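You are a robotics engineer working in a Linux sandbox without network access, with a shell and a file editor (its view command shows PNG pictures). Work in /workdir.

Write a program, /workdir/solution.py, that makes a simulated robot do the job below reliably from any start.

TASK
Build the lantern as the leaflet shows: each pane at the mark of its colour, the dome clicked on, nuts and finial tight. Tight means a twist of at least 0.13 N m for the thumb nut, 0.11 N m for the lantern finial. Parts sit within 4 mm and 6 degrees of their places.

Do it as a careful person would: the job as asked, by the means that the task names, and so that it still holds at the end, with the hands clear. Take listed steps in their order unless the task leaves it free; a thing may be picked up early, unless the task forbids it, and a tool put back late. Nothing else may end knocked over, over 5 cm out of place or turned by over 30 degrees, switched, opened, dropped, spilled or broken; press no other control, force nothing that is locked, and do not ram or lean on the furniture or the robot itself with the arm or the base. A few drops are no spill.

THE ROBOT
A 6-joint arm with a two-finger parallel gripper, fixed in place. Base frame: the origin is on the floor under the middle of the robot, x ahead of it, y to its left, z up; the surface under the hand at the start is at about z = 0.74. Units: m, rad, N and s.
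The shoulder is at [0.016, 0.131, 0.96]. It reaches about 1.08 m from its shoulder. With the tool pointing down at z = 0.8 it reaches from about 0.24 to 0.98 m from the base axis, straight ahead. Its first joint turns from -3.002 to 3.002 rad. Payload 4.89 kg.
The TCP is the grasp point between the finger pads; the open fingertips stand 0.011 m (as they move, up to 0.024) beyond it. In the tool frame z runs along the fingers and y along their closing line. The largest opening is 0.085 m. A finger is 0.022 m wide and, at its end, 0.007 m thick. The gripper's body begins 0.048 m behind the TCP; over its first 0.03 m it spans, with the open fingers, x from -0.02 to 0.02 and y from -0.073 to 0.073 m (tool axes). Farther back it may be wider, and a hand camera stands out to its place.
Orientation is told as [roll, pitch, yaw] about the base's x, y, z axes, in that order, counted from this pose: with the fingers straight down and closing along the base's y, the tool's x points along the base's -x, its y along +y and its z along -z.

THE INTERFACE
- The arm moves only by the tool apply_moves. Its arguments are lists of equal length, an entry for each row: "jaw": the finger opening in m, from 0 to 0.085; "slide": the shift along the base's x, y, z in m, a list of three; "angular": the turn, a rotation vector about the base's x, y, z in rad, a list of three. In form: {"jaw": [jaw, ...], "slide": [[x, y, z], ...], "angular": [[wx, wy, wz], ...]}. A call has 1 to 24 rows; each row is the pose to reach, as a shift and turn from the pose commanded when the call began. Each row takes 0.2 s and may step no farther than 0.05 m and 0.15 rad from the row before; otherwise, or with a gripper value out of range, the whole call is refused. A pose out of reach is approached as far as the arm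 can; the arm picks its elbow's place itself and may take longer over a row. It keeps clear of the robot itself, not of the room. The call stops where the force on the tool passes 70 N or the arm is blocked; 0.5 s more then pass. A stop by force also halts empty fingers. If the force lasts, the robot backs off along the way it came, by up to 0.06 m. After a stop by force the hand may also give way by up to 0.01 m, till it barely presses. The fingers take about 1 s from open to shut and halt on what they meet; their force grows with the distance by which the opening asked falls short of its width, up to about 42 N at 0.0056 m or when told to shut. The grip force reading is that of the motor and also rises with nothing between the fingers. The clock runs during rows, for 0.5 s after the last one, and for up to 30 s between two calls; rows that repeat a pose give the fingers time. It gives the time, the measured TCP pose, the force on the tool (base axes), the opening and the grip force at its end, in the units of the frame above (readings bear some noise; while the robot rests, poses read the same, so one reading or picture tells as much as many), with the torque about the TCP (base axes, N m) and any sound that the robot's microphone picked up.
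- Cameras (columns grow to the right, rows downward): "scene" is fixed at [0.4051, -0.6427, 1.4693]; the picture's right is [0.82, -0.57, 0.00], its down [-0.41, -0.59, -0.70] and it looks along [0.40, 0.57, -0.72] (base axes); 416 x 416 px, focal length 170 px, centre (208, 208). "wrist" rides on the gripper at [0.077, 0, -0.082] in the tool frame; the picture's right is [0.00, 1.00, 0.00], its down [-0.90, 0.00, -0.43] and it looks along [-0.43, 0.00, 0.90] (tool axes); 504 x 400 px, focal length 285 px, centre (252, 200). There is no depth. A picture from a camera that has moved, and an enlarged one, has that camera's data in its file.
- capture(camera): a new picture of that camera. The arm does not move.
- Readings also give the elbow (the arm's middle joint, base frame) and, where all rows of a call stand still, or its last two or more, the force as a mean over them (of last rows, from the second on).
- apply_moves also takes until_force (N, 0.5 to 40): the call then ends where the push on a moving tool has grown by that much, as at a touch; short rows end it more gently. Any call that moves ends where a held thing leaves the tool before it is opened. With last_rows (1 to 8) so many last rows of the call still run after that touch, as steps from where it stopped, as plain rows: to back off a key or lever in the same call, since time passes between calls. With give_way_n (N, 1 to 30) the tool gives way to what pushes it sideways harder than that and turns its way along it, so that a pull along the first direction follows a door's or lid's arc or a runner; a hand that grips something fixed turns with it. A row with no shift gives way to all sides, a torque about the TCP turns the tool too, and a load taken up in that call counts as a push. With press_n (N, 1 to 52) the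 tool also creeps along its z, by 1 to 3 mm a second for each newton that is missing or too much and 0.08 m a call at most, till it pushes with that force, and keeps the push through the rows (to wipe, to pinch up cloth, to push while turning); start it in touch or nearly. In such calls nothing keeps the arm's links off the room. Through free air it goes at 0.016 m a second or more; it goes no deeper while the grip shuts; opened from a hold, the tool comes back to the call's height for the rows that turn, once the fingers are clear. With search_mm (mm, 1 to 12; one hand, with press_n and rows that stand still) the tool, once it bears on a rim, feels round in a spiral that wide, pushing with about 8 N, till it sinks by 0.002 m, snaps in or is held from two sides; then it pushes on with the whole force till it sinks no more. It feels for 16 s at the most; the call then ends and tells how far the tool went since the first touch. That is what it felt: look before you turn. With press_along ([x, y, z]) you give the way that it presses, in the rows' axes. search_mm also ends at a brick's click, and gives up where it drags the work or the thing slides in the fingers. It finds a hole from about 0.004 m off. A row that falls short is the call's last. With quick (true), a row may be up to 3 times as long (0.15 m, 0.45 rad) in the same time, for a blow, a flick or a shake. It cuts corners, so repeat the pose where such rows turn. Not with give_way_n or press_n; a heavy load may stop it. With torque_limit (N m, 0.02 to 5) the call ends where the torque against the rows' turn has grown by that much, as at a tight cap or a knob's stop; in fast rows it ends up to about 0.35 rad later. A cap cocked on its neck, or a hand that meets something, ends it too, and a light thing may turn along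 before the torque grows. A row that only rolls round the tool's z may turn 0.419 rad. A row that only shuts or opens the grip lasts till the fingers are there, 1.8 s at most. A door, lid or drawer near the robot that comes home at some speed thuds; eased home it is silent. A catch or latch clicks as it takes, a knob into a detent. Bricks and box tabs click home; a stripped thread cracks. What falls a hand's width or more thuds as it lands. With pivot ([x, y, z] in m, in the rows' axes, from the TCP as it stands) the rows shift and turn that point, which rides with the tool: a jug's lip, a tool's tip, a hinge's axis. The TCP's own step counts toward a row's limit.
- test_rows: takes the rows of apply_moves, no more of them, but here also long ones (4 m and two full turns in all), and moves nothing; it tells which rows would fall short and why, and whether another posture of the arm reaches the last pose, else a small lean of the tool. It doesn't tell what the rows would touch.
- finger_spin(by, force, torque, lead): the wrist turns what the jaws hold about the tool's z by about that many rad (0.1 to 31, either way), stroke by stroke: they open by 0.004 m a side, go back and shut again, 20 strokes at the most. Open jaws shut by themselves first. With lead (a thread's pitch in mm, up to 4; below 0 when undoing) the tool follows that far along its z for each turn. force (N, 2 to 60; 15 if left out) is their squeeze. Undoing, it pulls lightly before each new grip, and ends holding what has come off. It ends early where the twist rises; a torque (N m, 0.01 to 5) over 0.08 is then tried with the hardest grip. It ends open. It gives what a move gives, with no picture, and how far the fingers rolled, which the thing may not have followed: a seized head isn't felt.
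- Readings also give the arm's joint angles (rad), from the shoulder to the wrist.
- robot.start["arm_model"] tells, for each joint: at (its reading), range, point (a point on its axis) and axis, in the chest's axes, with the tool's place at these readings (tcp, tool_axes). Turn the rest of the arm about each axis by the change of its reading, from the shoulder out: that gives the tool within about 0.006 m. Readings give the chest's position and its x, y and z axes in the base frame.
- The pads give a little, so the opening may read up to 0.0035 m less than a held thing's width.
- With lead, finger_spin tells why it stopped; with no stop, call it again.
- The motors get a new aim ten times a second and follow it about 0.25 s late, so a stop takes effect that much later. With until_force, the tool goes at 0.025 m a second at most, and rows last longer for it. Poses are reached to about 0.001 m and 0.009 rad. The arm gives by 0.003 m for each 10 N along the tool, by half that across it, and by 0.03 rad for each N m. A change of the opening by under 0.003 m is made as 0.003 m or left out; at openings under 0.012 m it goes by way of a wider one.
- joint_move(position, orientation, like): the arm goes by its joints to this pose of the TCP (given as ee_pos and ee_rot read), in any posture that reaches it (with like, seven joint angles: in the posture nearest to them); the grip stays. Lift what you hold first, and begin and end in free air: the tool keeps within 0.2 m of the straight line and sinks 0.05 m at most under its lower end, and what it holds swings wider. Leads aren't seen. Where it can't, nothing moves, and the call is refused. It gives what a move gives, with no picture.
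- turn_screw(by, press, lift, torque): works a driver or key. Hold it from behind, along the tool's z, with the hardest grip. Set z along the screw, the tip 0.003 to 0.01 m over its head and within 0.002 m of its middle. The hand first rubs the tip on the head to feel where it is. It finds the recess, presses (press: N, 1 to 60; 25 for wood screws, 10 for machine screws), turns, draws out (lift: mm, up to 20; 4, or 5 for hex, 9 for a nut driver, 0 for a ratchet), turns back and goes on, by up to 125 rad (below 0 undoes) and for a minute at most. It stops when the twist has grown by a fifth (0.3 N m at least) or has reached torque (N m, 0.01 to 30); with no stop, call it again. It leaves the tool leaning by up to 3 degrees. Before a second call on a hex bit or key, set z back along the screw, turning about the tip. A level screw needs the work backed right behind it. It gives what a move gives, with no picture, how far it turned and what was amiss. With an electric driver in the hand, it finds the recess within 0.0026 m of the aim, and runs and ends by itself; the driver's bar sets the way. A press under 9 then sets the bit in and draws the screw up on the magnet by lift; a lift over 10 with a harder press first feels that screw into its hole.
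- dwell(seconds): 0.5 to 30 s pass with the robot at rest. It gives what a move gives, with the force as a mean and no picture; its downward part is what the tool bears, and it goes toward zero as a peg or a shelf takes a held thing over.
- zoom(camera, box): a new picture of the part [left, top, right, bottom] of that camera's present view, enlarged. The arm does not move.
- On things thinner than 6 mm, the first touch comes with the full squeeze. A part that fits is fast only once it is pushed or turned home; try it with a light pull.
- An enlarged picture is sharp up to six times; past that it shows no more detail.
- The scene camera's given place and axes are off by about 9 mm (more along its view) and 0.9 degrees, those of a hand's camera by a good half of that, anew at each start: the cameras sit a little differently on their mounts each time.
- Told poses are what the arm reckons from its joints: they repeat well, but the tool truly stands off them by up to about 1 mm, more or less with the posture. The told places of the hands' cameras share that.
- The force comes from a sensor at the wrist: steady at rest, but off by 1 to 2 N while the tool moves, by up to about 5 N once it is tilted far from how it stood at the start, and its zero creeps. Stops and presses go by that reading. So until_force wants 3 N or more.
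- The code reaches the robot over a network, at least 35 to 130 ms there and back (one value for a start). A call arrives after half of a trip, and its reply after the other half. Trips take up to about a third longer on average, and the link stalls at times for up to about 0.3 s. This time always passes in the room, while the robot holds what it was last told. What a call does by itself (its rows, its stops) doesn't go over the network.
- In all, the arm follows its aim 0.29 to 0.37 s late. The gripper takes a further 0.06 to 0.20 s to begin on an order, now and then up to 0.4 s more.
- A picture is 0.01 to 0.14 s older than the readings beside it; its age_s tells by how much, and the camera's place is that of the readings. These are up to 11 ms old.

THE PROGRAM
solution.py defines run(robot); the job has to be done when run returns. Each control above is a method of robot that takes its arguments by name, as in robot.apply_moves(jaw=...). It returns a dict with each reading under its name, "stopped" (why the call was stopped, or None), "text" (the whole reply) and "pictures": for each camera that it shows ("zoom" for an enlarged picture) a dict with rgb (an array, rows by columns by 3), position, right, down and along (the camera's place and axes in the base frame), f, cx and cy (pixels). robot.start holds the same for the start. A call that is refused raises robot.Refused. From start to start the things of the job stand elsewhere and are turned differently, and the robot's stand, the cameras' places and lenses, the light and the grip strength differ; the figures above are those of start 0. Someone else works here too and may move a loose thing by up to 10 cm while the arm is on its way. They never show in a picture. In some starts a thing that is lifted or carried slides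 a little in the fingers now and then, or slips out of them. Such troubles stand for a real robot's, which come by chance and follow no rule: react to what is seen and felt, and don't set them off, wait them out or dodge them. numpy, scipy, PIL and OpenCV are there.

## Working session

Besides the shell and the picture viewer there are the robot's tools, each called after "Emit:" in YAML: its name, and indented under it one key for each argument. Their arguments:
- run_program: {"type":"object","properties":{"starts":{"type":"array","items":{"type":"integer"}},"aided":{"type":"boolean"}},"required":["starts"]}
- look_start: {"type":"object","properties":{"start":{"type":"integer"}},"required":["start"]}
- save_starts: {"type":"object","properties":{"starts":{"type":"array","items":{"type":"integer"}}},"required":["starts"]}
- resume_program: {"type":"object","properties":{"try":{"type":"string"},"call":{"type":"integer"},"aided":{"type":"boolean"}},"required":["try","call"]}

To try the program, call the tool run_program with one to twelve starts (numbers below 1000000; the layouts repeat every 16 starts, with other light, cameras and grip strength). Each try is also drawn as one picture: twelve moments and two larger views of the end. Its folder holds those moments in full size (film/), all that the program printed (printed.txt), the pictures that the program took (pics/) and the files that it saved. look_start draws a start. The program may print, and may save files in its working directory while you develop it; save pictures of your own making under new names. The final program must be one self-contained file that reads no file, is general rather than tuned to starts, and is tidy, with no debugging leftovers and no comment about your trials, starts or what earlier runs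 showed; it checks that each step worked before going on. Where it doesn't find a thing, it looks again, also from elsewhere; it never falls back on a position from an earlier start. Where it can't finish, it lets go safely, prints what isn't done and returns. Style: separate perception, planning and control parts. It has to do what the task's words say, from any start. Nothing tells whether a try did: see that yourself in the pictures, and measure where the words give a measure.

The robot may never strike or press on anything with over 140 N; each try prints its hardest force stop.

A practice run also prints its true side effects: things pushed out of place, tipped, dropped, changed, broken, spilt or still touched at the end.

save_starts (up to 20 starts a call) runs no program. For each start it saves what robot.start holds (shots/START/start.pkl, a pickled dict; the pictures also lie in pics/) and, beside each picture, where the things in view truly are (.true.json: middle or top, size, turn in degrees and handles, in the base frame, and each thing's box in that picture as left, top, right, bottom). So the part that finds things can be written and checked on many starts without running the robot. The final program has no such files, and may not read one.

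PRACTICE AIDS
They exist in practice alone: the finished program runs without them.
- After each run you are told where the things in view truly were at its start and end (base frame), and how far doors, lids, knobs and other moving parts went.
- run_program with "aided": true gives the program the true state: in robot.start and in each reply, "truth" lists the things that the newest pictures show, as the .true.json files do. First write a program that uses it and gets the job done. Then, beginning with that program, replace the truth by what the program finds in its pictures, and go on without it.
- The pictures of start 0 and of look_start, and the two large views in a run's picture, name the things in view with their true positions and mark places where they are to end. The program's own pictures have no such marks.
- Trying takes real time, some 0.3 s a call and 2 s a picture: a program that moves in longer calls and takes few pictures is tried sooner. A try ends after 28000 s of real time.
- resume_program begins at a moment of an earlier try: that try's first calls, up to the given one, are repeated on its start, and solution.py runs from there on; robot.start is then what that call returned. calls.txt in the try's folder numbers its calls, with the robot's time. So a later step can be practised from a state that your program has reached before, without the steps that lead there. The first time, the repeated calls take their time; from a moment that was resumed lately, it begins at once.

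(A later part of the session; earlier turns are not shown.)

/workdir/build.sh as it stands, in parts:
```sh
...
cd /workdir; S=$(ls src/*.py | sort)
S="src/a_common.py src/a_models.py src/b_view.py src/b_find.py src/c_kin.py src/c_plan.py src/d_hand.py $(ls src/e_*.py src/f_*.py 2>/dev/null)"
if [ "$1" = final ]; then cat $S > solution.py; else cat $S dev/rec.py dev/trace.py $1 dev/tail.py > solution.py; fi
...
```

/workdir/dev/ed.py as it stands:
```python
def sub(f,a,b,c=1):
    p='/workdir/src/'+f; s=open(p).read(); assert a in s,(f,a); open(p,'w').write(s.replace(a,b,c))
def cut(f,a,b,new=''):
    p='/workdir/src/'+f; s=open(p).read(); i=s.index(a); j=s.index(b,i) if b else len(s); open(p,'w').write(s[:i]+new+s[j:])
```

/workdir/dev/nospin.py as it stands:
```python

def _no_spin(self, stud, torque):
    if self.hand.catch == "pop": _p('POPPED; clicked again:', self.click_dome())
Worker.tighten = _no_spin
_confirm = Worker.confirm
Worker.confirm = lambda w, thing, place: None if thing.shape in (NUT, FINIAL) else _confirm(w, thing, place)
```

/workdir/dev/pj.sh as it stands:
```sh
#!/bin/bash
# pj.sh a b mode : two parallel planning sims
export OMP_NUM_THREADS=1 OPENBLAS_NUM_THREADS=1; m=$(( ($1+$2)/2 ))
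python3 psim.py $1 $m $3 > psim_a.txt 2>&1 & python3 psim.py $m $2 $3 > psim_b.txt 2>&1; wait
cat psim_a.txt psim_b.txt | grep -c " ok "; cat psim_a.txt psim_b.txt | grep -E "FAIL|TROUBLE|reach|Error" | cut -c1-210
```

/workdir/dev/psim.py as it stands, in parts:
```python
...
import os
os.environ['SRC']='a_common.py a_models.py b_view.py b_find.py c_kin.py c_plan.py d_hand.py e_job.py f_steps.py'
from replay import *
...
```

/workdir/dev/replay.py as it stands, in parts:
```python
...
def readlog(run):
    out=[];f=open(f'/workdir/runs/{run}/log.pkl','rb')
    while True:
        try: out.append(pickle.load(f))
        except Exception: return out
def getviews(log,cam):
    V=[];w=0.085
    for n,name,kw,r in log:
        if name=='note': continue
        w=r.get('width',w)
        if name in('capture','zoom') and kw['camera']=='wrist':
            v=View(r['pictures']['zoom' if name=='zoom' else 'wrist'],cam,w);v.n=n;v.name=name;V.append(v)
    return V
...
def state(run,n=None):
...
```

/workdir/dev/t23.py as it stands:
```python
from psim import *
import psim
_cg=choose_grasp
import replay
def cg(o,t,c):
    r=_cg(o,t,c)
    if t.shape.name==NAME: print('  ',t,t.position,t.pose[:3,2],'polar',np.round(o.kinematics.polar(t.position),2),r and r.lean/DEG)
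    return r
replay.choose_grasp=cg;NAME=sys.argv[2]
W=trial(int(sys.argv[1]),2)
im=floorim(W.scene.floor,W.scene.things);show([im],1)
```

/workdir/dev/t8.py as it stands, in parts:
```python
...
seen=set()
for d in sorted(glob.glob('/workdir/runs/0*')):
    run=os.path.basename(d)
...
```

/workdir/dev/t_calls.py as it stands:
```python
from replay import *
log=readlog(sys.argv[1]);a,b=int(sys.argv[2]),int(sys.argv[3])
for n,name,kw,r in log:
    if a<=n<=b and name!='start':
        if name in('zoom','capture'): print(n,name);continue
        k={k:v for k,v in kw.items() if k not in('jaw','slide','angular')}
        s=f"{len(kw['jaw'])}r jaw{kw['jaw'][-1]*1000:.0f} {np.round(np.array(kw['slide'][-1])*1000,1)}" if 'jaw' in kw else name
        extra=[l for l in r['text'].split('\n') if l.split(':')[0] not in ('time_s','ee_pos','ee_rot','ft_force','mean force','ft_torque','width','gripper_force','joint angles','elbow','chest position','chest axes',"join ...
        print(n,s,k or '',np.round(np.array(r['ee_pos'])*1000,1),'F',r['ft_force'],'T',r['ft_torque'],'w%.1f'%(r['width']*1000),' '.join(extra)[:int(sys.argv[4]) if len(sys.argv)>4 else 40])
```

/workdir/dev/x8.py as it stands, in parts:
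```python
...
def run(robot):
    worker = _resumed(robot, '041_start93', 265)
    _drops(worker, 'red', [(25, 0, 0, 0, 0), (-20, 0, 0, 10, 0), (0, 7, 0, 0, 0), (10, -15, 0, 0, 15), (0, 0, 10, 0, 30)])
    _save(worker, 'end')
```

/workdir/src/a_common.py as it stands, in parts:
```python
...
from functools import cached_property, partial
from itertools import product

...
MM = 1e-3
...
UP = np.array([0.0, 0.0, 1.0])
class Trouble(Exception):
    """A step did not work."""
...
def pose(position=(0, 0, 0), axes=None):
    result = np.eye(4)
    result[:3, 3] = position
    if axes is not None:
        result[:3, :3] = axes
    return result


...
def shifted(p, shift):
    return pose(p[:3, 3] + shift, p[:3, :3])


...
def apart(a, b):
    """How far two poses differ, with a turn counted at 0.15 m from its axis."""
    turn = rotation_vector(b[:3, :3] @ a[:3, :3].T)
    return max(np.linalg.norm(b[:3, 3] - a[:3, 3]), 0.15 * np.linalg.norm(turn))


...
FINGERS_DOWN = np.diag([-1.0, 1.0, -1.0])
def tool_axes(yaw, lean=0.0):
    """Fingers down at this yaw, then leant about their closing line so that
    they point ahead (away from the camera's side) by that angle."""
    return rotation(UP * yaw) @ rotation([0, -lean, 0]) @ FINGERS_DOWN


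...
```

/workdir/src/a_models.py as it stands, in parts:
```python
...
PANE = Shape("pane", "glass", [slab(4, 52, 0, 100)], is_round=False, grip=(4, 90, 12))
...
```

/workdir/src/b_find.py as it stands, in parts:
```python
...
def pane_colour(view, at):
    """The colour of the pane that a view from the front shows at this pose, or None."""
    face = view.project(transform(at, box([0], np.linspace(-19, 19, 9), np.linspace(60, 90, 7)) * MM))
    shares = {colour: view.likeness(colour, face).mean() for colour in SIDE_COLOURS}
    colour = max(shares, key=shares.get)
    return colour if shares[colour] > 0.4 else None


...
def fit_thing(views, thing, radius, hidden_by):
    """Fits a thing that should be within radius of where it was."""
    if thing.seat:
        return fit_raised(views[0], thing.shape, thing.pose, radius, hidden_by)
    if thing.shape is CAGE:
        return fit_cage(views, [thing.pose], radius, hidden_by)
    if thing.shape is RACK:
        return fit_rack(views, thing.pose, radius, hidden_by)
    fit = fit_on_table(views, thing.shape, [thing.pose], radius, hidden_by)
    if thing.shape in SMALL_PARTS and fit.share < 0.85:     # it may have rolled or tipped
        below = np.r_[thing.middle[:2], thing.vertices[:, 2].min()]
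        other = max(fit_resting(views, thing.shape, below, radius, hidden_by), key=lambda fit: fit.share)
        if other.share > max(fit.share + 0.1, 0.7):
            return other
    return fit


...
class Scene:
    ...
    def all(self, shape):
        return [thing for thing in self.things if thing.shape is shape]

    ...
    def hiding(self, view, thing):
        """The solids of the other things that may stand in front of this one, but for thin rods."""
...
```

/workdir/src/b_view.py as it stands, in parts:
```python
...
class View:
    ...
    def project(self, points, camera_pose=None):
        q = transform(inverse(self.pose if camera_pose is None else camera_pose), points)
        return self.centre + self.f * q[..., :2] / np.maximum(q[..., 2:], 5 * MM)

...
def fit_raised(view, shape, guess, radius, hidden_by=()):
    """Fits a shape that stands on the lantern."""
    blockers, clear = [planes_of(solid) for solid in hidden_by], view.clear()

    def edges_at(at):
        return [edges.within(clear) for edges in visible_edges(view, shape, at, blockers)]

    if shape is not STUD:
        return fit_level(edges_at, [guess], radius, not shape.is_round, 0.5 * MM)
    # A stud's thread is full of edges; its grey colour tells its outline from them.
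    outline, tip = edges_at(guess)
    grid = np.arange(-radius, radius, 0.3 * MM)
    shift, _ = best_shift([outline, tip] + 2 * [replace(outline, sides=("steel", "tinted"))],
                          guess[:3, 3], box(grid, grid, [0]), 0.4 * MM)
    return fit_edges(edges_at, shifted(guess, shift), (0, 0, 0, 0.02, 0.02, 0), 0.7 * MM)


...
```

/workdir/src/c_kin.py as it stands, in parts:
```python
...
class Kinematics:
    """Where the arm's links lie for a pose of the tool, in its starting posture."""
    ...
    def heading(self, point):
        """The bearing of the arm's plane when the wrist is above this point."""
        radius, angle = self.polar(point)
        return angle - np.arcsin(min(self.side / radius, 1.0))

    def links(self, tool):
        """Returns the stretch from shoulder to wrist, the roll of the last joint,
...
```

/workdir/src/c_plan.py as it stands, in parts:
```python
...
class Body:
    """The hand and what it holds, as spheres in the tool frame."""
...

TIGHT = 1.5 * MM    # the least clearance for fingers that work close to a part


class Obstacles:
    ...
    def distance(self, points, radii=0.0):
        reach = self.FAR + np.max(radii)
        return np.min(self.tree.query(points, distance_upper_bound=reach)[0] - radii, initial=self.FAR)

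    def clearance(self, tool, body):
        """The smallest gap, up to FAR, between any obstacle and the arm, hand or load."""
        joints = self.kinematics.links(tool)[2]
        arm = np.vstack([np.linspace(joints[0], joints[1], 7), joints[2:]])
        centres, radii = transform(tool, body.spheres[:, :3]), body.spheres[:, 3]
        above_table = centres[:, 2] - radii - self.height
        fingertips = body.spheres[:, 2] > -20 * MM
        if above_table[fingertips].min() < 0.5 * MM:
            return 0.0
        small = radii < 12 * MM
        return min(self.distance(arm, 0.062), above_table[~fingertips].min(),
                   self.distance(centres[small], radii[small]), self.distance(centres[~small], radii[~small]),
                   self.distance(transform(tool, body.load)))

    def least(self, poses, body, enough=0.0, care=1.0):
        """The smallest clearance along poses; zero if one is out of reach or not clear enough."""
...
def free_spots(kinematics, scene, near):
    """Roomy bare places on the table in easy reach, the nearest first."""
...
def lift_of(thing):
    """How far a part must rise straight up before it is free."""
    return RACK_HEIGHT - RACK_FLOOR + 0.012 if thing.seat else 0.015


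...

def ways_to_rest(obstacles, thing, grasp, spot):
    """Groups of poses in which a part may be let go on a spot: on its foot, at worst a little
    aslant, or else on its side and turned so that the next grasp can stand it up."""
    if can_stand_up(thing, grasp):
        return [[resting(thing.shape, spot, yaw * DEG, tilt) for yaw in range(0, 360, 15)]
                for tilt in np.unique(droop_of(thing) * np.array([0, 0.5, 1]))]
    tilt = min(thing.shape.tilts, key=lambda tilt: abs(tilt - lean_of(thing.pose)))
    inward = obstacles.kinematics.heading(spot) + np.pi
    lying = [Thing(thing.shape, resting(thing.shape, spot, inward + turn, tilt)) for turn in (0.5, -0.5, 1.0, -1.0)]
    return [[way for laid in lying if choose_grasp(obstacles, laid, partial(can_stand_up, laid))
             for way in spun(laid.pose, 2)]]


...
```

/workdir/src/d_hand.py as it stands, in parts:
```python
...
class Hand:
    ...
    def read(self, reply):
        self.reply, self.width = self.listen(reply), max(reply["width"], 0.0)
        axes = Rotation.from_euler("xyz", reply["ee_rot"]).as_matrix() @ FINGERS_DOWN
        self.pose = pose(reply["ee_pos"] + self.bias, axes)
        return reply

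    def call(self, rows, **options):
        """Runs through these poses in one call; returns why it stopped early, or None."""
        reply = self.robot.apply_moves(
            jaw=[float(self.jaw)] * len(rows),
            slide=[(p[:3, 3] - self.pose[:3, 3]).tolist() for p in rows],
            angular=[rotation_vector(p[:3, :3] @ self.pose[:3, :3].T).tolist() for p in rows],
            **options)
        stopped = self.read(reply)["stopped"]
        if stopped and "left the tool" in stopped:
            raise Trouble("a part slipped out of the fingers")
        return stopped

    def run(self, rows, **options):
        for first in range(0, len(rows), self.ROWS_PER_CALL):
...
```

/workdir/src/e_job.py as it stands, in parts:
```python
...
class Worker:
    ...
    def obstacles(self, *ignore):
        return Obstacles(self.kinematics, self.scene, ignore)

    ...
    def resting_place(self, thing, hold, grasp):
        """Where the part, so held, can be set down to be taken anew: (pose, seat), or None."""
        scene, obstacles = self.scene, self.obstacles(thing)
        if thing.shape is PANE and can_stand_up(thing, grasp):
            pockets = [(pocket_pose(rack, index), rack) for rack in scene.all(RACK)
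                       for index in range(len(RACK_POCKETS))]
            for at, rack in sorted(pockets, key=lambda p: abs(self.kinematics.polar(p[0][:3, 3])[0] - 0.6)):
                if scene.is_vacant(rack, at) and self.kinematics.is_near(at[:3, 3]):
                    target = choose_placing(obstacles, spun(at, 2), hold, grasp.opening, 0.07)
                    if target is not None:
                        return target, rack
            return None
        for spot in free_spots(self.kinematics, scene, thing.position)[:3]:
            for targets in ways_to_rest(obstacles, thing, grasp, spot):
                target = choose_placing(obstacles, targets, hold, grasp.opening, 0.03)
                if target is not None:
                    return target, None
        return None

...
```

View /workdir/dev/v.png

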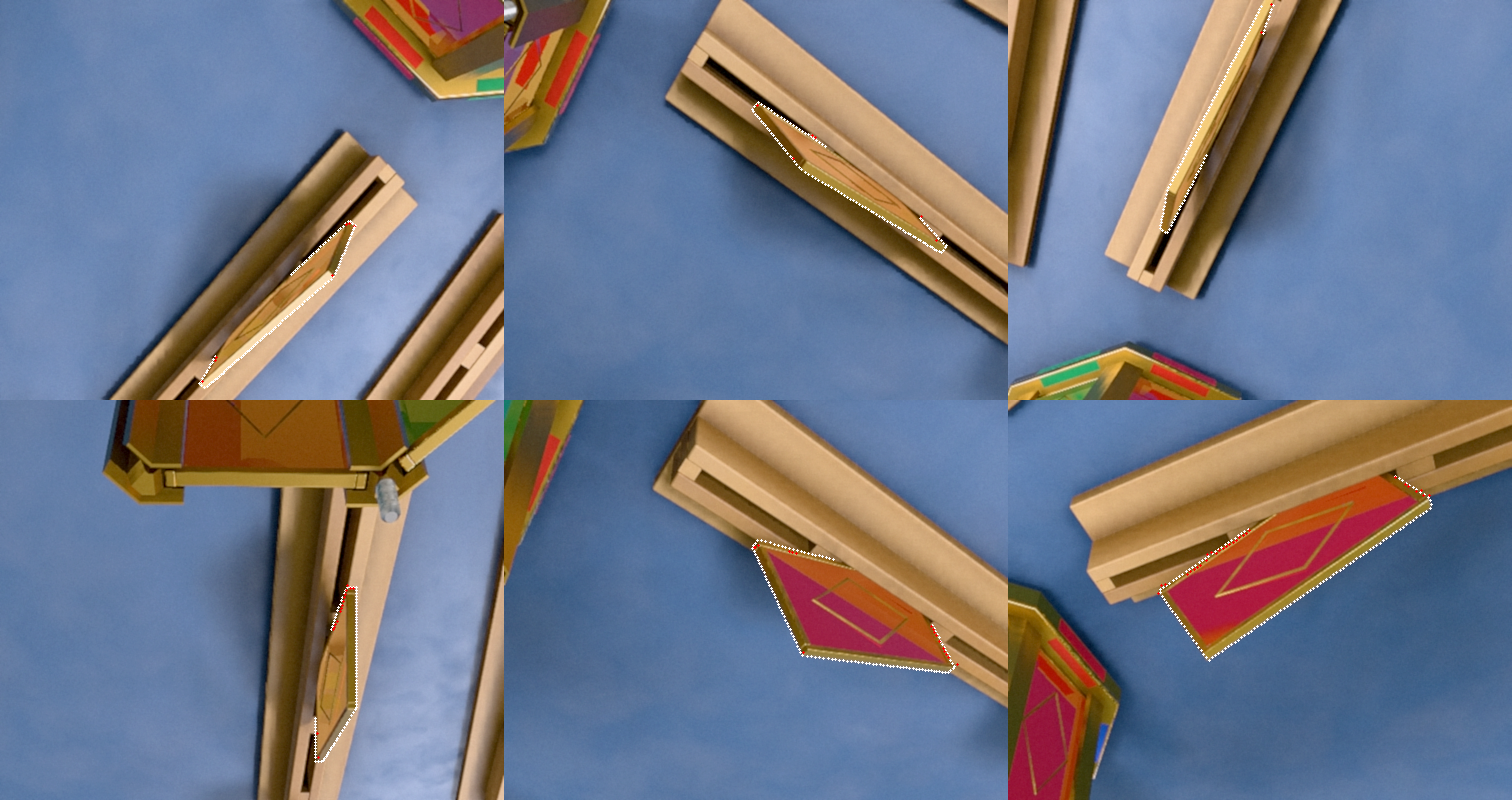

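```bash
cd /workdir/dev && python3 - <<'EOF'
from ed import *
sub('b_find.py',"""        return fit_raised(views[0], thing.shape, thing.pose, radius, hidden_by)
""","""        return fit_raised(views[0], thing.shape, thing.pose, radius, hidden_by)
    if thing.shape is PANE:
        return fit_raised(views[0], PANE, thing.pose, 3 * MM, hidden_by)
""")
sub('b_view.py','''"""Fits a shape that stands on the lantern."""''','''"""Fits a shape that may stand before other things."""''')
sub('c_plan.py',"0.012 if thing.seat else 0.015","0.012 if thing.shape is PANE else 0.015")
EOF
cd .. && ./build.sh dev/nospin.py\ dev/x8.py
```

```text
(no output)
```

Emit:
resume_program:
  try: "041_start93"
  call: 265
  aided: true

```text
start 93: the program ran to its end; ended at 1034 s after 267 calls; force stops 0; side effects: lantern pane is still touched; pressed on blue table with the arm or base; picture: runs/045_start93/film.png
truly, at the start (base frame, m): lantern cage middle [0.643, 0.366, 0.807], turned -89.0 degrees; lantern pane middle [0.467, 0.71, 0.798], turned 9.0 degrees; lantern pane middle [0.479, 0.639, 0.798], turned 9.0 degrees; lantern pane middle [0.49, 0.568, 0.798], turned 9.0 degrees; lantern pane middle [0.502, 0.497, 0.798], turned 9.0 degrees; lantern pane middle [0.604, 0.745, 0.798], turned -1.0 degrees; lantern pane middle [0.603, 0.673, 0.798], turned -1.0 degrees; lantern pane middle [0.603, 0.601, 0.798], turned -1.0 degrees; lantern pane middle [0.602, 0.529, 0.798], turned -1.0 degrees; candle holder middle [0.702, 0.623, 0.774], turned 125.0 degrees; short candle middle [0.505, 0.318, 0.769], turned 33.0 degrees; lantern crown middle [0.39, 0.173, 0.75], turned -4.0 degrees; lantern bead middle [0.822, -0.046, 0.752], turned -161.0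 degrees; thumb nut middle [0.556, 0.025, 0.751], turned 109.0 degrees; thumb nut middle [0.497, 0.012, 0.751], turned -166.0 degrees; thumb nut middle [0.596, -0.035, 0.751], turned -107.0 degrees
truly, at the end (base frame, m): lantern cage middle [0.643, 0.366, 0.807], turned -89.0 degrees; lantern pane middle [0.569, 0.366, 0.81], turned 1.0 degrees; lantern pane middle [0.604, 0.746, 0.798], turned 0.0 degrees; lantern pane middle [0.488, 0.596, 1.049], turned 114.0 degrees; lantern crown middle [0.39, 0.173, 0.75], turned -4.0 degrees; pane holder middle [0.484, 0.604, 0.755], turned -81.0 degrees; pane holder middle [0.604, 0.637, 0.755], turned -90.0 degrees
```

```bash
cd /workdir && grep -vE "refit [rc][a]|true-held|shows" runs/045_start93/trace.txt | cut -c1-170 | head -90
```

```text
[265] --- t=516 drop (25, 0, 0, 0, 0)
[265]   grasp red pane [0.602 0.603 0.747] lean 0 w 4
[287]   SEARCH red pane
[313]   found red pane [0.601 0.5   0.769] upright False
[313]   TRUE [([0.601, 0.545, 0.792], 114, 1.0)] belief [0.6   0.545 0.789] 66
[313] --- t=604 []
[313]   grasp red pane [0.601 0.5   0.769] lean 65 w 4
[316]   refit red pane [ 0.3 -0.5  0. ] r[ 0.  -0.   0.1] 0.92 107
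[329]   lower -1.6 [ 4.8 -0.3 -0.9]
[331]   grasp red pane [0.478 0.638 0.747] lean 0 w 4
[348]   lower -0.0 [-0.3  0.   0.9]
[350] RECOVERED
[350] --- t=673 drop (-20, 0, 0, 10, 0)
[350]   grasp red pane [0.501 0.498 0.747] lean 0 w 4
[375]   SEARCH red pane
[402]   found red pane [0.513 0.388 0.741] upright False
[402]   TRUE [([0.464, 0.38, 0.742], 90, -172.0)] belief [0.463 0.381 0.741] 90
[402] --- t=769 []
[402]   grasp red pane [0.513 0.388 0.741] lean 75 w 52
[405]   refit red pane [ 0.  -0.3  0. ] r[-0.   0.  -0.1] 0.88 218
[421]     stop: stopped in row 3: the arm was blocked (forearm on something outside); the commanded pose i [ 4.6  2.4 -3.7]
[421]   lower 29.3 [ 4.6  2.4 -3.7]
[429]     stop: stopped in row 4: the arm was blocked (forearm on something outside); the commanded pose i [ 4.3  2.1 -3.7]
[429]   lower 40.4 [ 4.3  2.1 -3.7]
[433]     stop: stopped in row 10: the arm was blocked (forearm on something outside); the commanded pose  [ 4.4  2.  -4. ]
[433]   lower 42.4 [ 4.4  2.  -4. ]
[437]     stop: stopped in row 10: the arm was blocked (forearm on something outside); the commanded pose  [ 4.4  1.9 -3.8]
[437]   lower 42.4 [ 4.4  1.9 -3.8]
[438] TROUBLE a part slipped out of the fingers
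[444] TROUBLE the red pane slipped out of the fingers
[445]   SEARCH red pane
[473]   found red pane [0.507 0.589 0.752] upright False
[473]   grasp red pane [0.507 0.589 0.752] lean 75 w 52
[477]   refit red pane [-0.1 -0.6  0. ] r[-0.  0.  0.] 0.88 214
[491]     stop: stopped in row 4: the arm was blocked (forearm on something outside); the commanded pose i [ 4.4  1.9 -3.5]
[491]   lower 30.5 [ 4.4  1.9 -3.5]
[500]     stop: stopped in row 5: the arm was blocked (forearm on something outside); the commanded pose i [ 4.4  1.9 -3.7]
[500]   lower 42.2 [ 4.4  1.9 -3.7]
[504]     stop: stopped in row 12: the arm was blocked (forearm on something outside); the commanded pose  [ 4.5  1.8 -3.9]
[504]   lower 39.3 [ 4.5  1.8 -3.9]
[507]     stop: stopped in row 11: the arm was blocked (forearm on something outside); the commanded pose  [ 4.3  1.8 -3.8]
[507]   lower 41.0 [ 4.3  1.8 -3.8]
[511]     stop: stopped in row 11: the arm was blocked (forearm on something outside); the commanded pose  [ 4.4  1.8 -3.5]
[511]   lower 41.2 [ 4.4  1.8 -3.5]
[514]     stop: stopped in row 11: the arm was blocked (forearm on something outside); the commanded pose  [ 4.4  1.6 -4. ]
[514]   lower 43.5 [ 4.4  1.6 -4. ]
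[518]     stop: stopped in row 12: the arm was blocked (forearm on something outside); the commanded pose  [ 4.3  1.5 -3.8]
[518]   lower 29.9 [ 4.3  1.5 -3.8]
[529]     stop: stopped in row 3: the arm was blocked (forearm on something outside); the commanded pose i [ 4.   1.5 -3.7]
[529]   lower 30.3 [ 4.   1.5 -3.7]
[532] TROUBLE the red pane does not go in
[532] FAILED the red pane does not go in
[532] --- t=1034 failed
[532] --- t=1034 end
[532] END
```

```bash
cd /workdir/dev && python3 - <<'EOF'
from replay import *
log=readlog('045_start93');K=Kinematics(log[0][3])
print(K.wrist,K.tool,K.side,K.forearm,K.upper_arm)
for e in log:
    if e[0] in (420,421,429,433,491,500) and e[1]=='apply_moves':
        r=e[3];p=pose(r['ee_pos'],Rotation.from_euler("xyz", r["ee_rot"]).as_matrix() @ FINGERS_DOWN)
        print(e[0],r['joint angles'],r['ee_pos'],p[:3,2],r['elbow']);print(K.links(p)[2].round(3).tolist())
EOF
ls ../runs/045_start93/film | head -20
```

```text
0.10007578870401555 0.24203275999999996 0.13396094000000003 0.3919632355185751 0.4249733878330776
420 [1.002, 1.042, 0.0, 1.744, 3.971, 2.37, -2.862] [0.469, 0.5658, 0.8376] [ 0.9526  0.1569 -0.2607] [0.2521, 0.313, 1.1749]
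[[0.257, 0.309, 1.175], [0.331, 0.424, 0.808], [0.218, 0.496, 0.808], [0.238, 0.528, 0.901]]
421 [1.002, 1.042, 0.0, 1.744, 3.978, 2.368, -2.862] [0.4688, 0.566, 0.8392] [ 0.9532  0.1628 -0.2549] [0.2521, 0.313, 1.1749]
[[0.258, 0.309, 1.175], [0.331, 0.424, 0.808], [0.218, 0.496, 0.808], [0.238, 0.527, 0.901]]
429 [0.998, 1.012, 0.0, 1.754, 3.958, 2.37, -2.857] [0.4707, 0.5653, 0.8504] [ 0.9531  0.1571 -0.2588] [0.2492, 0.307, 1.185]
[[0.255, 0.303, 1.185], [0.333, 0.424, 0.82], [0.22, 0.496, 0.82], [0.24, 0.527, 0.913]]
433 [1.002, 1.016, 0.0, 1.747, 3.965, 2.367, -2.864] [0.4703, 0.5688, 0.8524] [ 0.9539  0.1634 -0.2519] [0.2489, 0.3081, 1.184]
[[0.255, 0.304, 1.184], [0.333, 0.427, 0.82], [0.22, 0.499, 0.82], [0.239, 0.529, 0.913]]
491 [0.983, 1.045, 0.0, 1.723, 3.976, 2.353, -2.873] [0.4822, 0.5678, 0.8404] [ 0.954   0.1624 -0.2519] [0.258, 0.3099, 1.1728]
[[0.264, 0.306, 1.173], [0.343, 0.425, 0.808], [0.232, 0.499, 0.808], [0.251, 0.528, 0.901]]
500 [0.984, 1.019, 0.0, 1.733, 3.96, 2.351, -2.869] [0.4818, 0.5685, 0.8523] [ 0.954   0.1628 -0.2518] [0.255, 0.3052, 1.183]
[[0.261, 0.302, 1.182], [0.343, 0.425, 0.82], [0.231, 0.5, 0.82], [0.251, 0.529, 0.913]]
00_516s.png
01_543s.png
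02_604s.png
03_638s.png
04_673s.png
05_713s.png
06_793s.png
07_836s.png
08_880s.png
09_929s.png
10_1030s.png
11_1034s.png
```

View /workdir/runs/045_start93/film.png

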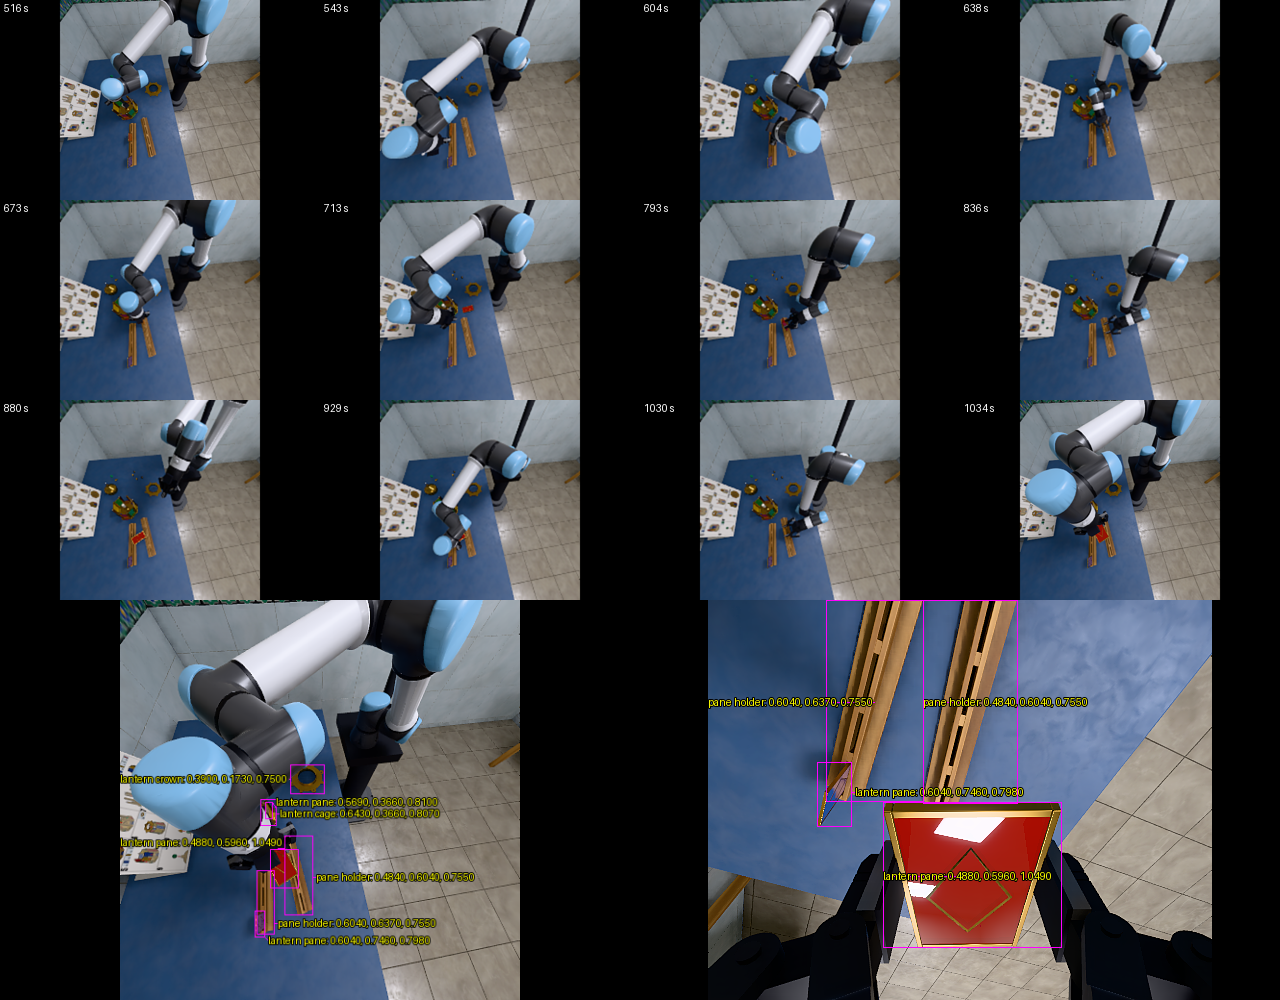

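```bash
cd /workdir/dev && python3 t_calls.py 045_start93 418 437 190; python3 - <<'EOF'
from replay import *
res=[]
for d in sorted(glob.glob('/workdir/runs/0[234]*')):
    run=os.path.basename(d)
    if not os.path.exists(d+'/log.pkl') or run.startswith('045'): continue
    log=readlog(run)
    if not log or 'arm_model' not in log[0][3]: continue
    K=Kinematics(log[0][3]);m=(9,)
    for e in log:
        if e[1]=='apply_moves':
            r=e[3];p=pose(r['ee_pos'],Rotation.from_euler("xyz", r["ee_rot"]).as_matrix() @ FINGERS_DOWN)
            j=K.links(p)[2];m=min(m,(round(j[1,2],3),run,e[0],j[1].round(2).tolist(),(r['stopped'] or '')[:50]))
    res.append(m)
for m in sorted(res)[:8]: print(m)
EOF
```

```text
418 18r jaw0 [ -26.   -15.9 -219.4]  [468.6 565.  843.8] F [4.7, 2.1, -3.5] T [-0.02, -0.28, -0.23] w51.9 
419 4r jaw0 [ 0.5  0.3 -6.9]  [468.8 565.2 839.9] F [4.6, 2.1, -3.9] T [-0.01, -0.33, -0.22] w51.9 the forearm leant on something, up to 37 N hardest press of base, trunk or arm so far: 37 N
420 2r jaw0 [ 0.3  0.1 -3. ]  [469.  565.8 837.6] F [4.4, 2.2, -3.6] T [-0.02, -0.33, -0.25] w51.9 the forearm leant on something, up to 60 N hardest press of base, trunk or arm so far: 59 N
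421 9r jaw0 [  0.1  -0.5 -23.7] {'until_force': 6.0} [468.8 566.  839.2] F [4.6, 2.4, -3.7] T [-0.02, -0.32, -0.27] w51.9 the forearm leant on something, up to 79 N hardest press of base, trunk or arm so far: 77 N stops so far: 1 stopped in row 3: the arm was blocked (forearm on something outside); the commande
422 3r jaw0 [0.  0.  4.7] {'until_force': 7.0} [469.8 566.9 841.8] F [4.4, 2.0, -3.8] T [0.0, -0.35, -0.25] w51.9 the forearm leant on something, up to 36 N hardest press of base, trunk or arm so far: 77 N stops so far: 1
423 4r jaw0 [-0.7 -1.6 14.1]  [469.6 565.1 855.6] F [4.4, 2.1, -3.9] T [0.0, -0.37, -0.25] w51.9 hardest press of base, trunk or arm so far: 77 N stops so far: 1
424 zoom
425 18r jaw0 [ 25.2  16.1 207.7]  [ 494.5  581.4 1063.5] F [0.1, -0.3, 0.1] T [0.01, 0.02, -0.01] w51.9 hardest press of base, trunk or arm so far: 77 N stops so far: 1
426 zoom
427 18r jaw0 [ -25.5  -16.2 -219.9]  [468.2 565.3 843.6] F [4.6, 1.9, -3.2] T [-0.02, -0.26, -0.2] w51.9 hardest press of base, trunk or arm so far: 77 N stops so far: 1
428 4r jaw0 [ 1.  -0.  -6.6]  [469.3 565.3 837.4] F [4.6, 2.2, -3.5] T [-0.01, -0.3, -0.25] w51.9 hardest press of base, trunk or arm so far: 77 N stops so far: 1
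429 9r jaw0 [ -0.1  -0.  -23.4] {'until_force': 6.0} [470.7 565.3 850.4] F [4.3, 2.1, -3.7] T [-0.02, -0.33, -0.27] w51.9 the forearm leant on something, up to 75 N hardest press of base, trunk or arm so far: 77 N stops so far: 2 stopped in row 4: the arm was blocked (forearm on something outside); the commande
430 4r jaw0 [0. 0. 5.]  [470.8 565.1 854.9] F [4.5, 2.2, -3.8] T [-0.01, -0.33, -0.27] w51.9 hardest press of base, trunk or arm so far: 77 N stops so far: 2
431 4r jaw0 [-2.2  3.6  0.5]  [468.2 568.4 855.6] F [4.4, 1.9, -3.8] T [0.0, -0.34, -0.22] w51.9 hardest press of base, trunk or arm so far: 77 N stops so far: 2
432 2r jaw0 [ 0.4  0.3 -0.2]  [468.5 569.2 855.4] F [4.2, 1.6, -3.8] T [0.02, -0.35, -0.18] w51.9 hardest press of base, trunk or arm so far: 77 N stops so far: 2
433 15r jaw0 [  0.1  -0.5 -41.4] {'until_force': 6.0} [470.3 568.8 852.4] F [4.4, 2.0, -4.0] T [0.0, -0.35, -0.23] w51.9 the forearm leant on something, up to 76 N hardest press of base, trunk or arm so far: 77 N stops so far: 3 stopped in row 10: the arm was blocked (forearm on something outside); the command
434 4r jaw0 [0. 0. 5.]  [470.  568.9 857. ] F [4.3, 2.0, -4.1] T [-0.01, -0.38, -0.24] w51.9 hardest press of base, trunk or arm so far: 77 N stops so far: 3
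435 4r jaw0 [-0.2 -7.1 -1.6]  [470.  561.8 856.1] F [4.4, 2.2, -3.7] T [-0.03, -0.32, -0.26] w51.9 hardest press of base, trunk or arm so far: 77 N stops so far: 3
436 2r jaw0 [-0.2  0.  -0.7]  [469.8 561.  854.8] F [4.3, 2.0, -3.9] T [-0.01, -0.37, -0.23] w51.9 hardest press of base, trunk or arm so far: 77 N stops so far: 3
437 15r jaw0 [ -0.    0.8 -40.8] {'until_force': 6.0} [470.2 561.6 852.4] F [4.4, 1.9, -3.8] T [-0.01, -0.34, -0.25] w51.9 the forearm leant on something, up to 77 N hardest press of base, trunk or arm so far: 77 N stops so far: 4 stopped in row 10: the arm was blocked (forearm on something outside); the command
(np.float64(0.819), '034_start62', 385, [0.07, 0.52, 0.82], '')
(np.float64(0.864), '040_start65', 488, [0.44, -0.07, 0.86], '')
(np.float64(0.866), '023_start17', 506, [0.44, -0.07, 0.87], '')
(np.float64(0.866), '023_start26', 470, [0.38, -0.21, 0.87], 'stopped in row 10: the force on the tool changed b')
(np.float64(0.866), '030_start45', 459, [0.4, -0.16, 0.87], 'stopped in row 10: the force on the tool changed b')
(np.float64(0.866), '032_start55', 414, [0.17, -0.25, 0.87], 'stopped in row 10: the force on the tool changed b')
(np.float64(0.866), '036_start65', 491, [0.44, -0.07, 0.87], '')
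(np.float64(0.866), '036_start69', 439, [0.46, -0.18, 0.87], 'stopped in row 10: the force on the tool changed b')
```

```bash
cd /workdir/dev && python3 - <<'EOF'
from ed import *
sub('c_plan.py',"""        return min(self.distance(arm, 0.062), above_table[~fingertips].min(),
""","""        return min(self.distance(arm, ARM_RADIUS), arm[:, 2].min() - ARM_RADIUS - self.height,
                   above_table[~fingertips].min(),
""")
sub('c_plan.py',"""TIGHT = 1.5 * MM    # the least clearance for fingers that work close to a part
""","""ARM_RADIUS = 0.074
TIGHT = 1.5 * MM    # the least clearance for fingers that work close to a part
""")
EOF
python3 - <<'EOF'
from replay import *
from collections import Counter
C=Counter()
for d in sorted(glob.glob('/workdir/runs/0*')):
    run=os.path.basename(d)
    if not os.path.exists(d+'/log.pkl') or run.startswith('045'): continue
    for e in readlog(run):
        if e[1]=='note' or not isinstance(e[3],dict): continue
        t=e[3].get('text','')
        if 'leant' in t or 'blocked' in t: print(run,e[0],e[1],[l for l in t.splitlines() if 'leant' in l or 'blocked' in l][0][:150])
        if e[3].get('stopped'): C[re.sub(r'[-\d.]+','#',e[3]['stopped'])[:110]]+=1
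for k,v in C.most_common(): print(v,k)
EOF
time ./pj.sh 300 380 2
```

```text
810 stopped in row #: the force on the tool changed by as much as was asked; the commanded pose now lies on the ro
16 stopped in row #: the held thing left the tool; the commanded pose is now the measured one
8 the twist at the wrist rose to the torque asked for
2 stopped in row #: it sank and bears again, or is held from two sides; the commanded pose is now the measured o
1 it has come off its thread and is still held
1 the jaws are shut, and hold nothing
1 stopped in row #: the force on the tool passed its limit at # N (the readings are from after the stop); the co
74
303 L 11 FAIL finial: Trouble('the finial cannot be taken from above') | moved finial | 26 407 8s pane15 pane40 rack0 finial90 finial60 finial15 TROUBLE(the finial cannot be taken from above)
308 L 0 FAIL pane 8: Trouble('no grasp reaches the rack') | moved thumb nut | 25 137 5s pane15 pane30 pane40 TROUBLE(no grasp reaches the rack)
317 L 11 FAIL finial: Trouble('the finial cannot be taken from above') | moved finial | 26 406 7s pane15 pane30 rack0 finial45 finial15 TROUBLE(the finial cannot be taken from above)
345 L 11 FAIL finial: Trouble('the finial cannot be taken from above') | moved thumb nut | 26 406 7s pane15 pane30 rack0 pane40 finial45 finial15 TROUBLE(the finial cannot be taken from above)
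364 L 0 FAIL pane 8: Trouble('no grasp reaches the rack') | moved crown | 25 145 5s candle15 pane15 pane30 pane40 TROUBLE(no grasp reaches the rack)
373 L 11 FAIL finial: Trouble('the finial cannot be taken from above') | moved thumb nut | 26 398 6s pane15 pane30 pane40 finial45 finial15 TROUBLE(the finial cannot be taken from above)
real	3m1.620s
user	5m58.662s
sys	0m0.968s
```

```bash
cd /workdir/dev && export OMP_NUM_THREADS=1 OPENBLAS_NUM_THREADS=1; python3 - <<'EOF'
from ed import *
sub('c_plan.py',"arm[:, 2].min() - ARM_RADIUS - self.height","arm[:, 2].min() - WRIST_DROP - self.height")
sub('c_plan.py',"""ARM_RADIUS = 0.074
""","""ARM_RADIUS = 0.062
WRIST_DROP = 0.074  # how far the forearm's end may stand below its joint
""")
EOF
(for s in 303 308 317; do python3 psim.py $s $((s+1)) 2 | tail -1; done) > a.txt 2>&1 & (for s in 345 364 373; do python3 psim.py $s $((s+1)) 2 | tail -1; done) > b.txt 2>&1; wait; cat a.txt b.txt | cut -c1-250; python3 t23.py 345 finial | head -8
```

```text
303 L 11 ok | moved finial | 26 251 4s pane15 pane40 rack0 finial90 finial45
308 L 0 ok | moved thumb nut | 26 246 4s pane15 pane30 pane40 rack50
317 L 11 ok | moved finial | 26 232 4s pane15 pane30 pane50 finial45
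345 L 11 ok | moved thumb nut | 26 243 4s pane15 pane30 rack0 pane40 finial45
364 L 0 ok | moved crown | 26 255 4s candle15 pane15 pane30 pane40 rack50
373 L 11 ok | moved thumb nut | 26 235 4s pane15 pane30 pane40 finial45
   finial [ 0.8997 -0.0262  0.7513] [0.0769 0.997  0.    ] polar [ 0.84 -0.03] 45.0
   finial [ 0.7844 -0.194   0.7393] [0. 0. 1.] polar [ 0.75 -0.26] 0.0
345 L 11 ok | moved thumb nut | 26 243 4s pane15 pane30 rack0 pane40 finial45
```

View /workdir/dev/v.png

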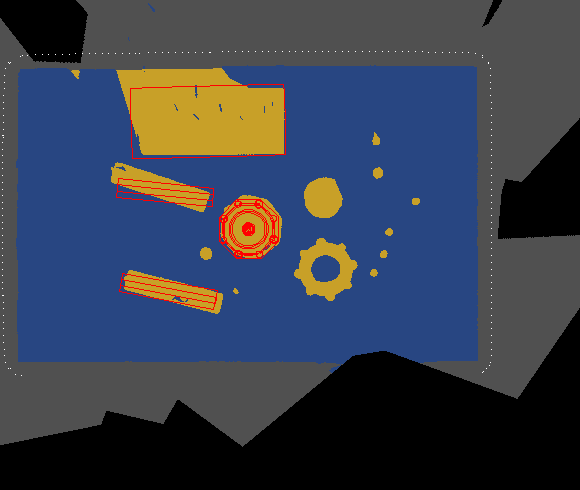

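```bash
cd /workdir/dev && export OMP_NUM_THREADS=1 OPENBLAS_NUM_THREADS=1; python3 - <<'EOF'
from ed import *
sub('d_hand.py',"""            raise Trouble("a part slipped out of the fingers")
""","""            raise Trouble("a part slipped out of the fingers")
        if "leant on something" in reply["text"]:
            raise Trouble("the arm met something")
""")
sub('c_plan.py',"""def ways_to_rest(""","""def is_open_above(obstacles, spot):
    above = pose(spot, tool_axes(obstacles.kinematics.heading(spot)))
    return obstacles.least([shifted(above, z * UP) for z in (0.03, 0.1)], Body(0.05), 0.01) > 0


def ways_to_rest(""")
sub('e_job.py',"""        for spot in free_spots(self.kinematics, scene, thing.position)[:3]:
""","""        spots = free_spots(self.kinematics, scene, thing.position)
        for spot in islice(filter(partial(is_open_above, obstacles), spots), 3):
""")
sub('a_common.py',"from itertools import product","from itertools import islice, product")
s=open('x8.py').read().replace("[(25, 0, 0, 0, 0), (-20, 0, 0, 10, 0), (0, 7, 0, 0, 0), (10, -15, 0, 0, 15), (0, 0, 10, 0, 30)]","[(-20, 0, 0, 10, 0), (0, 7, 0, 0, 0), (10, -15, 0, 0, 15), (0, 0, 10, 0, 30), (4, 0, 0, 0, 0)]")
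open('x8.py','w').write(s)
EOF
cd .. && ./build.sh dev/nospin.py\ dev/x8.py; cd dev; (python3 psim.py 500 560 2 > psim_c.txt 2>&1 &)
```

```text
(no output)
```

Emit:
resume_program:
  try: "041_start93"
  call: 265
  aided: true

```text
start 93: the program ran to its end; ended at 810 s after 159 calls; force stops 0; side effects: none; picture: runs/046_start93/film.png
truly, at the start (base frame, m): lantern cage middle [0.643, 0.366, 0.807], turned -89.0 degrees; lantern pane middle [0.467, 0.71, 0.798], turned 9.0 degrees; lantern pane middle [0.479, 0.639, 0.798], turned 9.0 degrees; lantern pane middle [0.49, 0.568, 0.798], turned 9.0 degrees; lantern pane middle [0.502, 0.497, 0.798], turned 9.0 degrees; lantern pane middle [0.604, 0.745, 0.798], turned -1.0 degrees; lantern pane middle [0.603, 0.673, 0.798], turned -1.0 degrees; lantern pane middle [0.603, 0.601, 0.798], turned -1.0 degrees; lantern pane middle [0.602, 0.529, 0.798], turned -1.0 degrees; candle holder middle [0.702, 0.623, 0.774], turned 125.0 degrees; short candle middle [0.505, 0.318, 0.769], turned 33.0 degrees; lantern crown middle [0.39, 0.173, 0.75], turned -4.0 degrees; lantern bead middle [0.822, -0.046, 0.752], turned -161.0 degrees; thumb nut middle [0.556, 0.025, 0.751], turned 109.0 degrees; thumb nut middle [0.497, 0.012, 0.751], turned -166.0 degrees; thumb nut middle [0.596, -0.035, 0.751], turned -107.0 degrees
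truly, at the end (base frame, m): lantern cage middle [0.643, 0.366, 0.807], turned -89.0 degrees; lantern pane middle [0.696, 0.314, 0.81], turned -44.0 degrees; lantern pane middle [0.642, 0.44, 0.81], turned -89.0 degrees; lantern pane middle [0.604, 0.745, 0.798], turned -1.0 degrees; lantern pane middle [0.718, 0.366, 0.81], turned 1.0 degrees; lantern pane middle [0.429, 0.485, 0.746], turned 9.0 degrees; lantern pane middle [0.589, 0.417, 0.81], turned -44.0 degrees; lantern crown middle [0.39, 0.173, 0.75], turned -4.0 degrees; lantern bead middle [0.822, -0.046, 0.752], turned -161.0 degrees; lantern dome middle [0.804, 0.135, 0.804], turned -16.0 degrees; pane holder middle [0.484, 0.604, 0.755], turned -81.0 degrees; pane holder middle [0.603, 0.637, 0.755], turned -91.0 degrees
```

```bash
cd /workdir && grep -vE "refit [rc][a]|true-held|shows" runs/046_start93/trace.txt | cut -c1-170 | head -90; grep -c " ok " dev/psim_c.txt; grep -E "FAIL|TROUBLE|reach" dev/psim_c.txt | cut -c1-200
```

```text
[265] --- t=516 drop (-20, 0, 0, 10, 0)
[265]   grasp red pane [0.602 0.603 0.747] lean 0 w 4
[287]   SEARCH red pane
[315]   found red pane [0.602 0.699 0.769] upright False
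[315]   TRUE [([0.603, 0.654, 0.793], 117, -1.0)] belief [0.602 0.654 0.792] 63
[315] --- t=609 []
[315]   grasp red pane [0.602 0.699 0.769] lean 65 w 4
[318]   refit red pane [-0.6  0.3  0. ] r[-0.   0.   0.1] 0.97 115
[331]   lower -0.7 [ 4.9 -0.3 -0.6]
[333]   grasp red pane [0.478 0.638 0.747] lean 0 w 4
[350]   lower -0.1 [ 0.1 -0.9  1. ]
[352] RECOVERED
[352] --- t=682 drop (0, 7, 0, 0, 0)
[352]   grasp red pane [0.501 0.498 0.747] lean 0 w 4
[365]     heard  thud
[377]   TRUE [([0.429, 0.485, 0.746], 85, 9.0)] belief [0.501 0.498 0.797] 0
[377] --- t=724 []
[377]   grasp red pane [0.501 0.498 0.747] lean 0 w 4
[384] TROUBLE the red pane slipped out of the fingers
[395]   grasp red pane [0.5   0.498 0.747] lean 0 w 4
[404] TROUBLE the red pane slipped out of the fingers
[415]   grasp red pane [0.5   0.498 0.747] lean 0 w 4
[424] TROUBLE the red pane slipped out of the fingers
[424] FAILED the red pane slipped out of the fingers
[424] --- t=810 failed
[424] --- t=810 end
[424] END
59
554 L 10 FAIL candle holder: Trouble('no grasp reaches the candle holder') | moved candle holder | 25 9 3s TROUBLE(no grasp reaches the candle holder)
```

```bash
cd /workdir/dev && cat > t27.py <<'EOF'
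from replay import *
out=[]
for d in sorted(glob.glob('/workdir/runs/041*')):
    run=os.path.basename(d);log=readlog(run);tr=open(d+'/trace.txt').read()
    ns=[int(n) for n in re.findall(r'\[(\d+)\]   shows \w+ pane True\n\[\d+\] --- ',tr)]
    row=[]
    for n in ns:
        cam,sc=state(run,n);v=[v for v in getviews([e for e in log if n-3<=e[0]<=n],cam)][-1]
        p=min([t for t in sc.all(PANE) if t.seat is sc.cage],key=lambda t:np.linalg.norm(v.project(t.middle)-v.size/2))
        f=fit_raised(v,PANE,p.pose,3*MM,sc.hiding(v,p));row.append(f'{f.share:.2f}/{f.count}/{apart(f.pose,p.pose)/MM:.1f}')
    print(run,' '.join(row))
run='046_start93';log=readlog(run)
for n0,ns in ((352,(371,373,375,377,393,395)),(265,(283,285,287))):
  cam,sc=state(run,n0);p=[t for t in sc.all(PANE) if t.colour=='red' and t.seat is not sc.cage][0]
  for v in getviews(log,cam):
    if v.n in ns: f=fit_raised(v,PANE,p.pose,3*MM,sc.hiding(v,p));print('absent',v.n,pane_colour(v,p.pose),f'{f.share:.2f}/{f.count}/{apart(f.pose,p.pose)/MM:.1f}')
for run in ('041_start93','041_start86','042_start93'):
  log=readlog(run);tr=open(f'/workdir/runs/{run}/trace.txt').read()
  for n,c in re.findall(r'slipped.*\n\[(\d+)\]   shows (\w+) pane True',tr):
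    n=int(n);cam,sc=state(run,n);v=[v for v in getviews(log,cam) if v.n==n][0]
    p=min([t for t in sc.all(PANE) if t.colour==c],key=lambda t:np.linalg.norm(v.project(t.middle)-v.size/2))
    f=fit_raised(v,PANE,p.pose,3*MM,sc.hiding(v,p));print('in rack',v.n,f'{f.share:.2f}/{f.count}/{apart(f.pose,p.pose)/MM:.1f}')
EOF
python3 t27.py
```

```text
041_start81 1.00/85/1.2 0.99/83/0.6 0.88/53/3.6 0.98/54/1.5 0.80/49/4.1 0.92/77/2.2 0.87/48/0.9 0.88/49/0.8
041_start82 1.00/84/1.0 0.94/87/4.8 0.93/79/0.8 0.93/52/0.8 1.00/52/0.6 0.95/53/0.4 0.98/52/0.6 0.81/51/4.3
041_start84 0.62/53/1.9 0.71/59/3.3 0.54/49/5.3 0.80/45/1.2 0.88/51/1.4 0.82/46/1.7 0.84/49/1.2 0.61/51/1.0
041_start86 0.91/53/0.7 0.77/66/4.1 0.96/88/4.6 0.98/82/2.5 0.98/55/0.9 1.00/53/0.8 0.98/53/1.0 0.99/86/1.1
041_start88 0.95/84/1.3 0.99/84/1.2 0.99/88/1.5 0.96/52/0.7 0.84/48/1.3 0.99/83/1.7 0.91/49/1.4 0.83/49/1.5
041_start90 0.96/88/4.6 0.89/48/1.0 0.95/54/1.2 0.88/46/0.8 1.00/86/0.5 0.55/46/6.4 1.00/84/1.0 0.38/51/4.7
041_start93 0.98/91/4.4 0.93/79/1.3 0.79/74/5.3 0.41/51/4.0 0.86/48/1.3 0.98/56/1.3
041_start94 1.00/83/0.8 0.96/87/4.9 0.96/80/0.7 0.85/56/4.8 0.85/47/1.1 0.89/51/1.0 0.85/47/1.2 0.89/51/1.7
absent 371 None 0.25/36/8.4
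absent 373 None 0.26/37/1.5
absent 283 None 0.07/12/2.0
absent 285 None 0.10/15/8.3
absent 287 None 0.07/10/4.0
in rack 147 0.58/96/2.4
in rack 161 0.91/151/2.5
in rack 288 0.00/0/0.0
in rack 277 0.82/137/1.5
in rack 312 0.99/163/2.6
```

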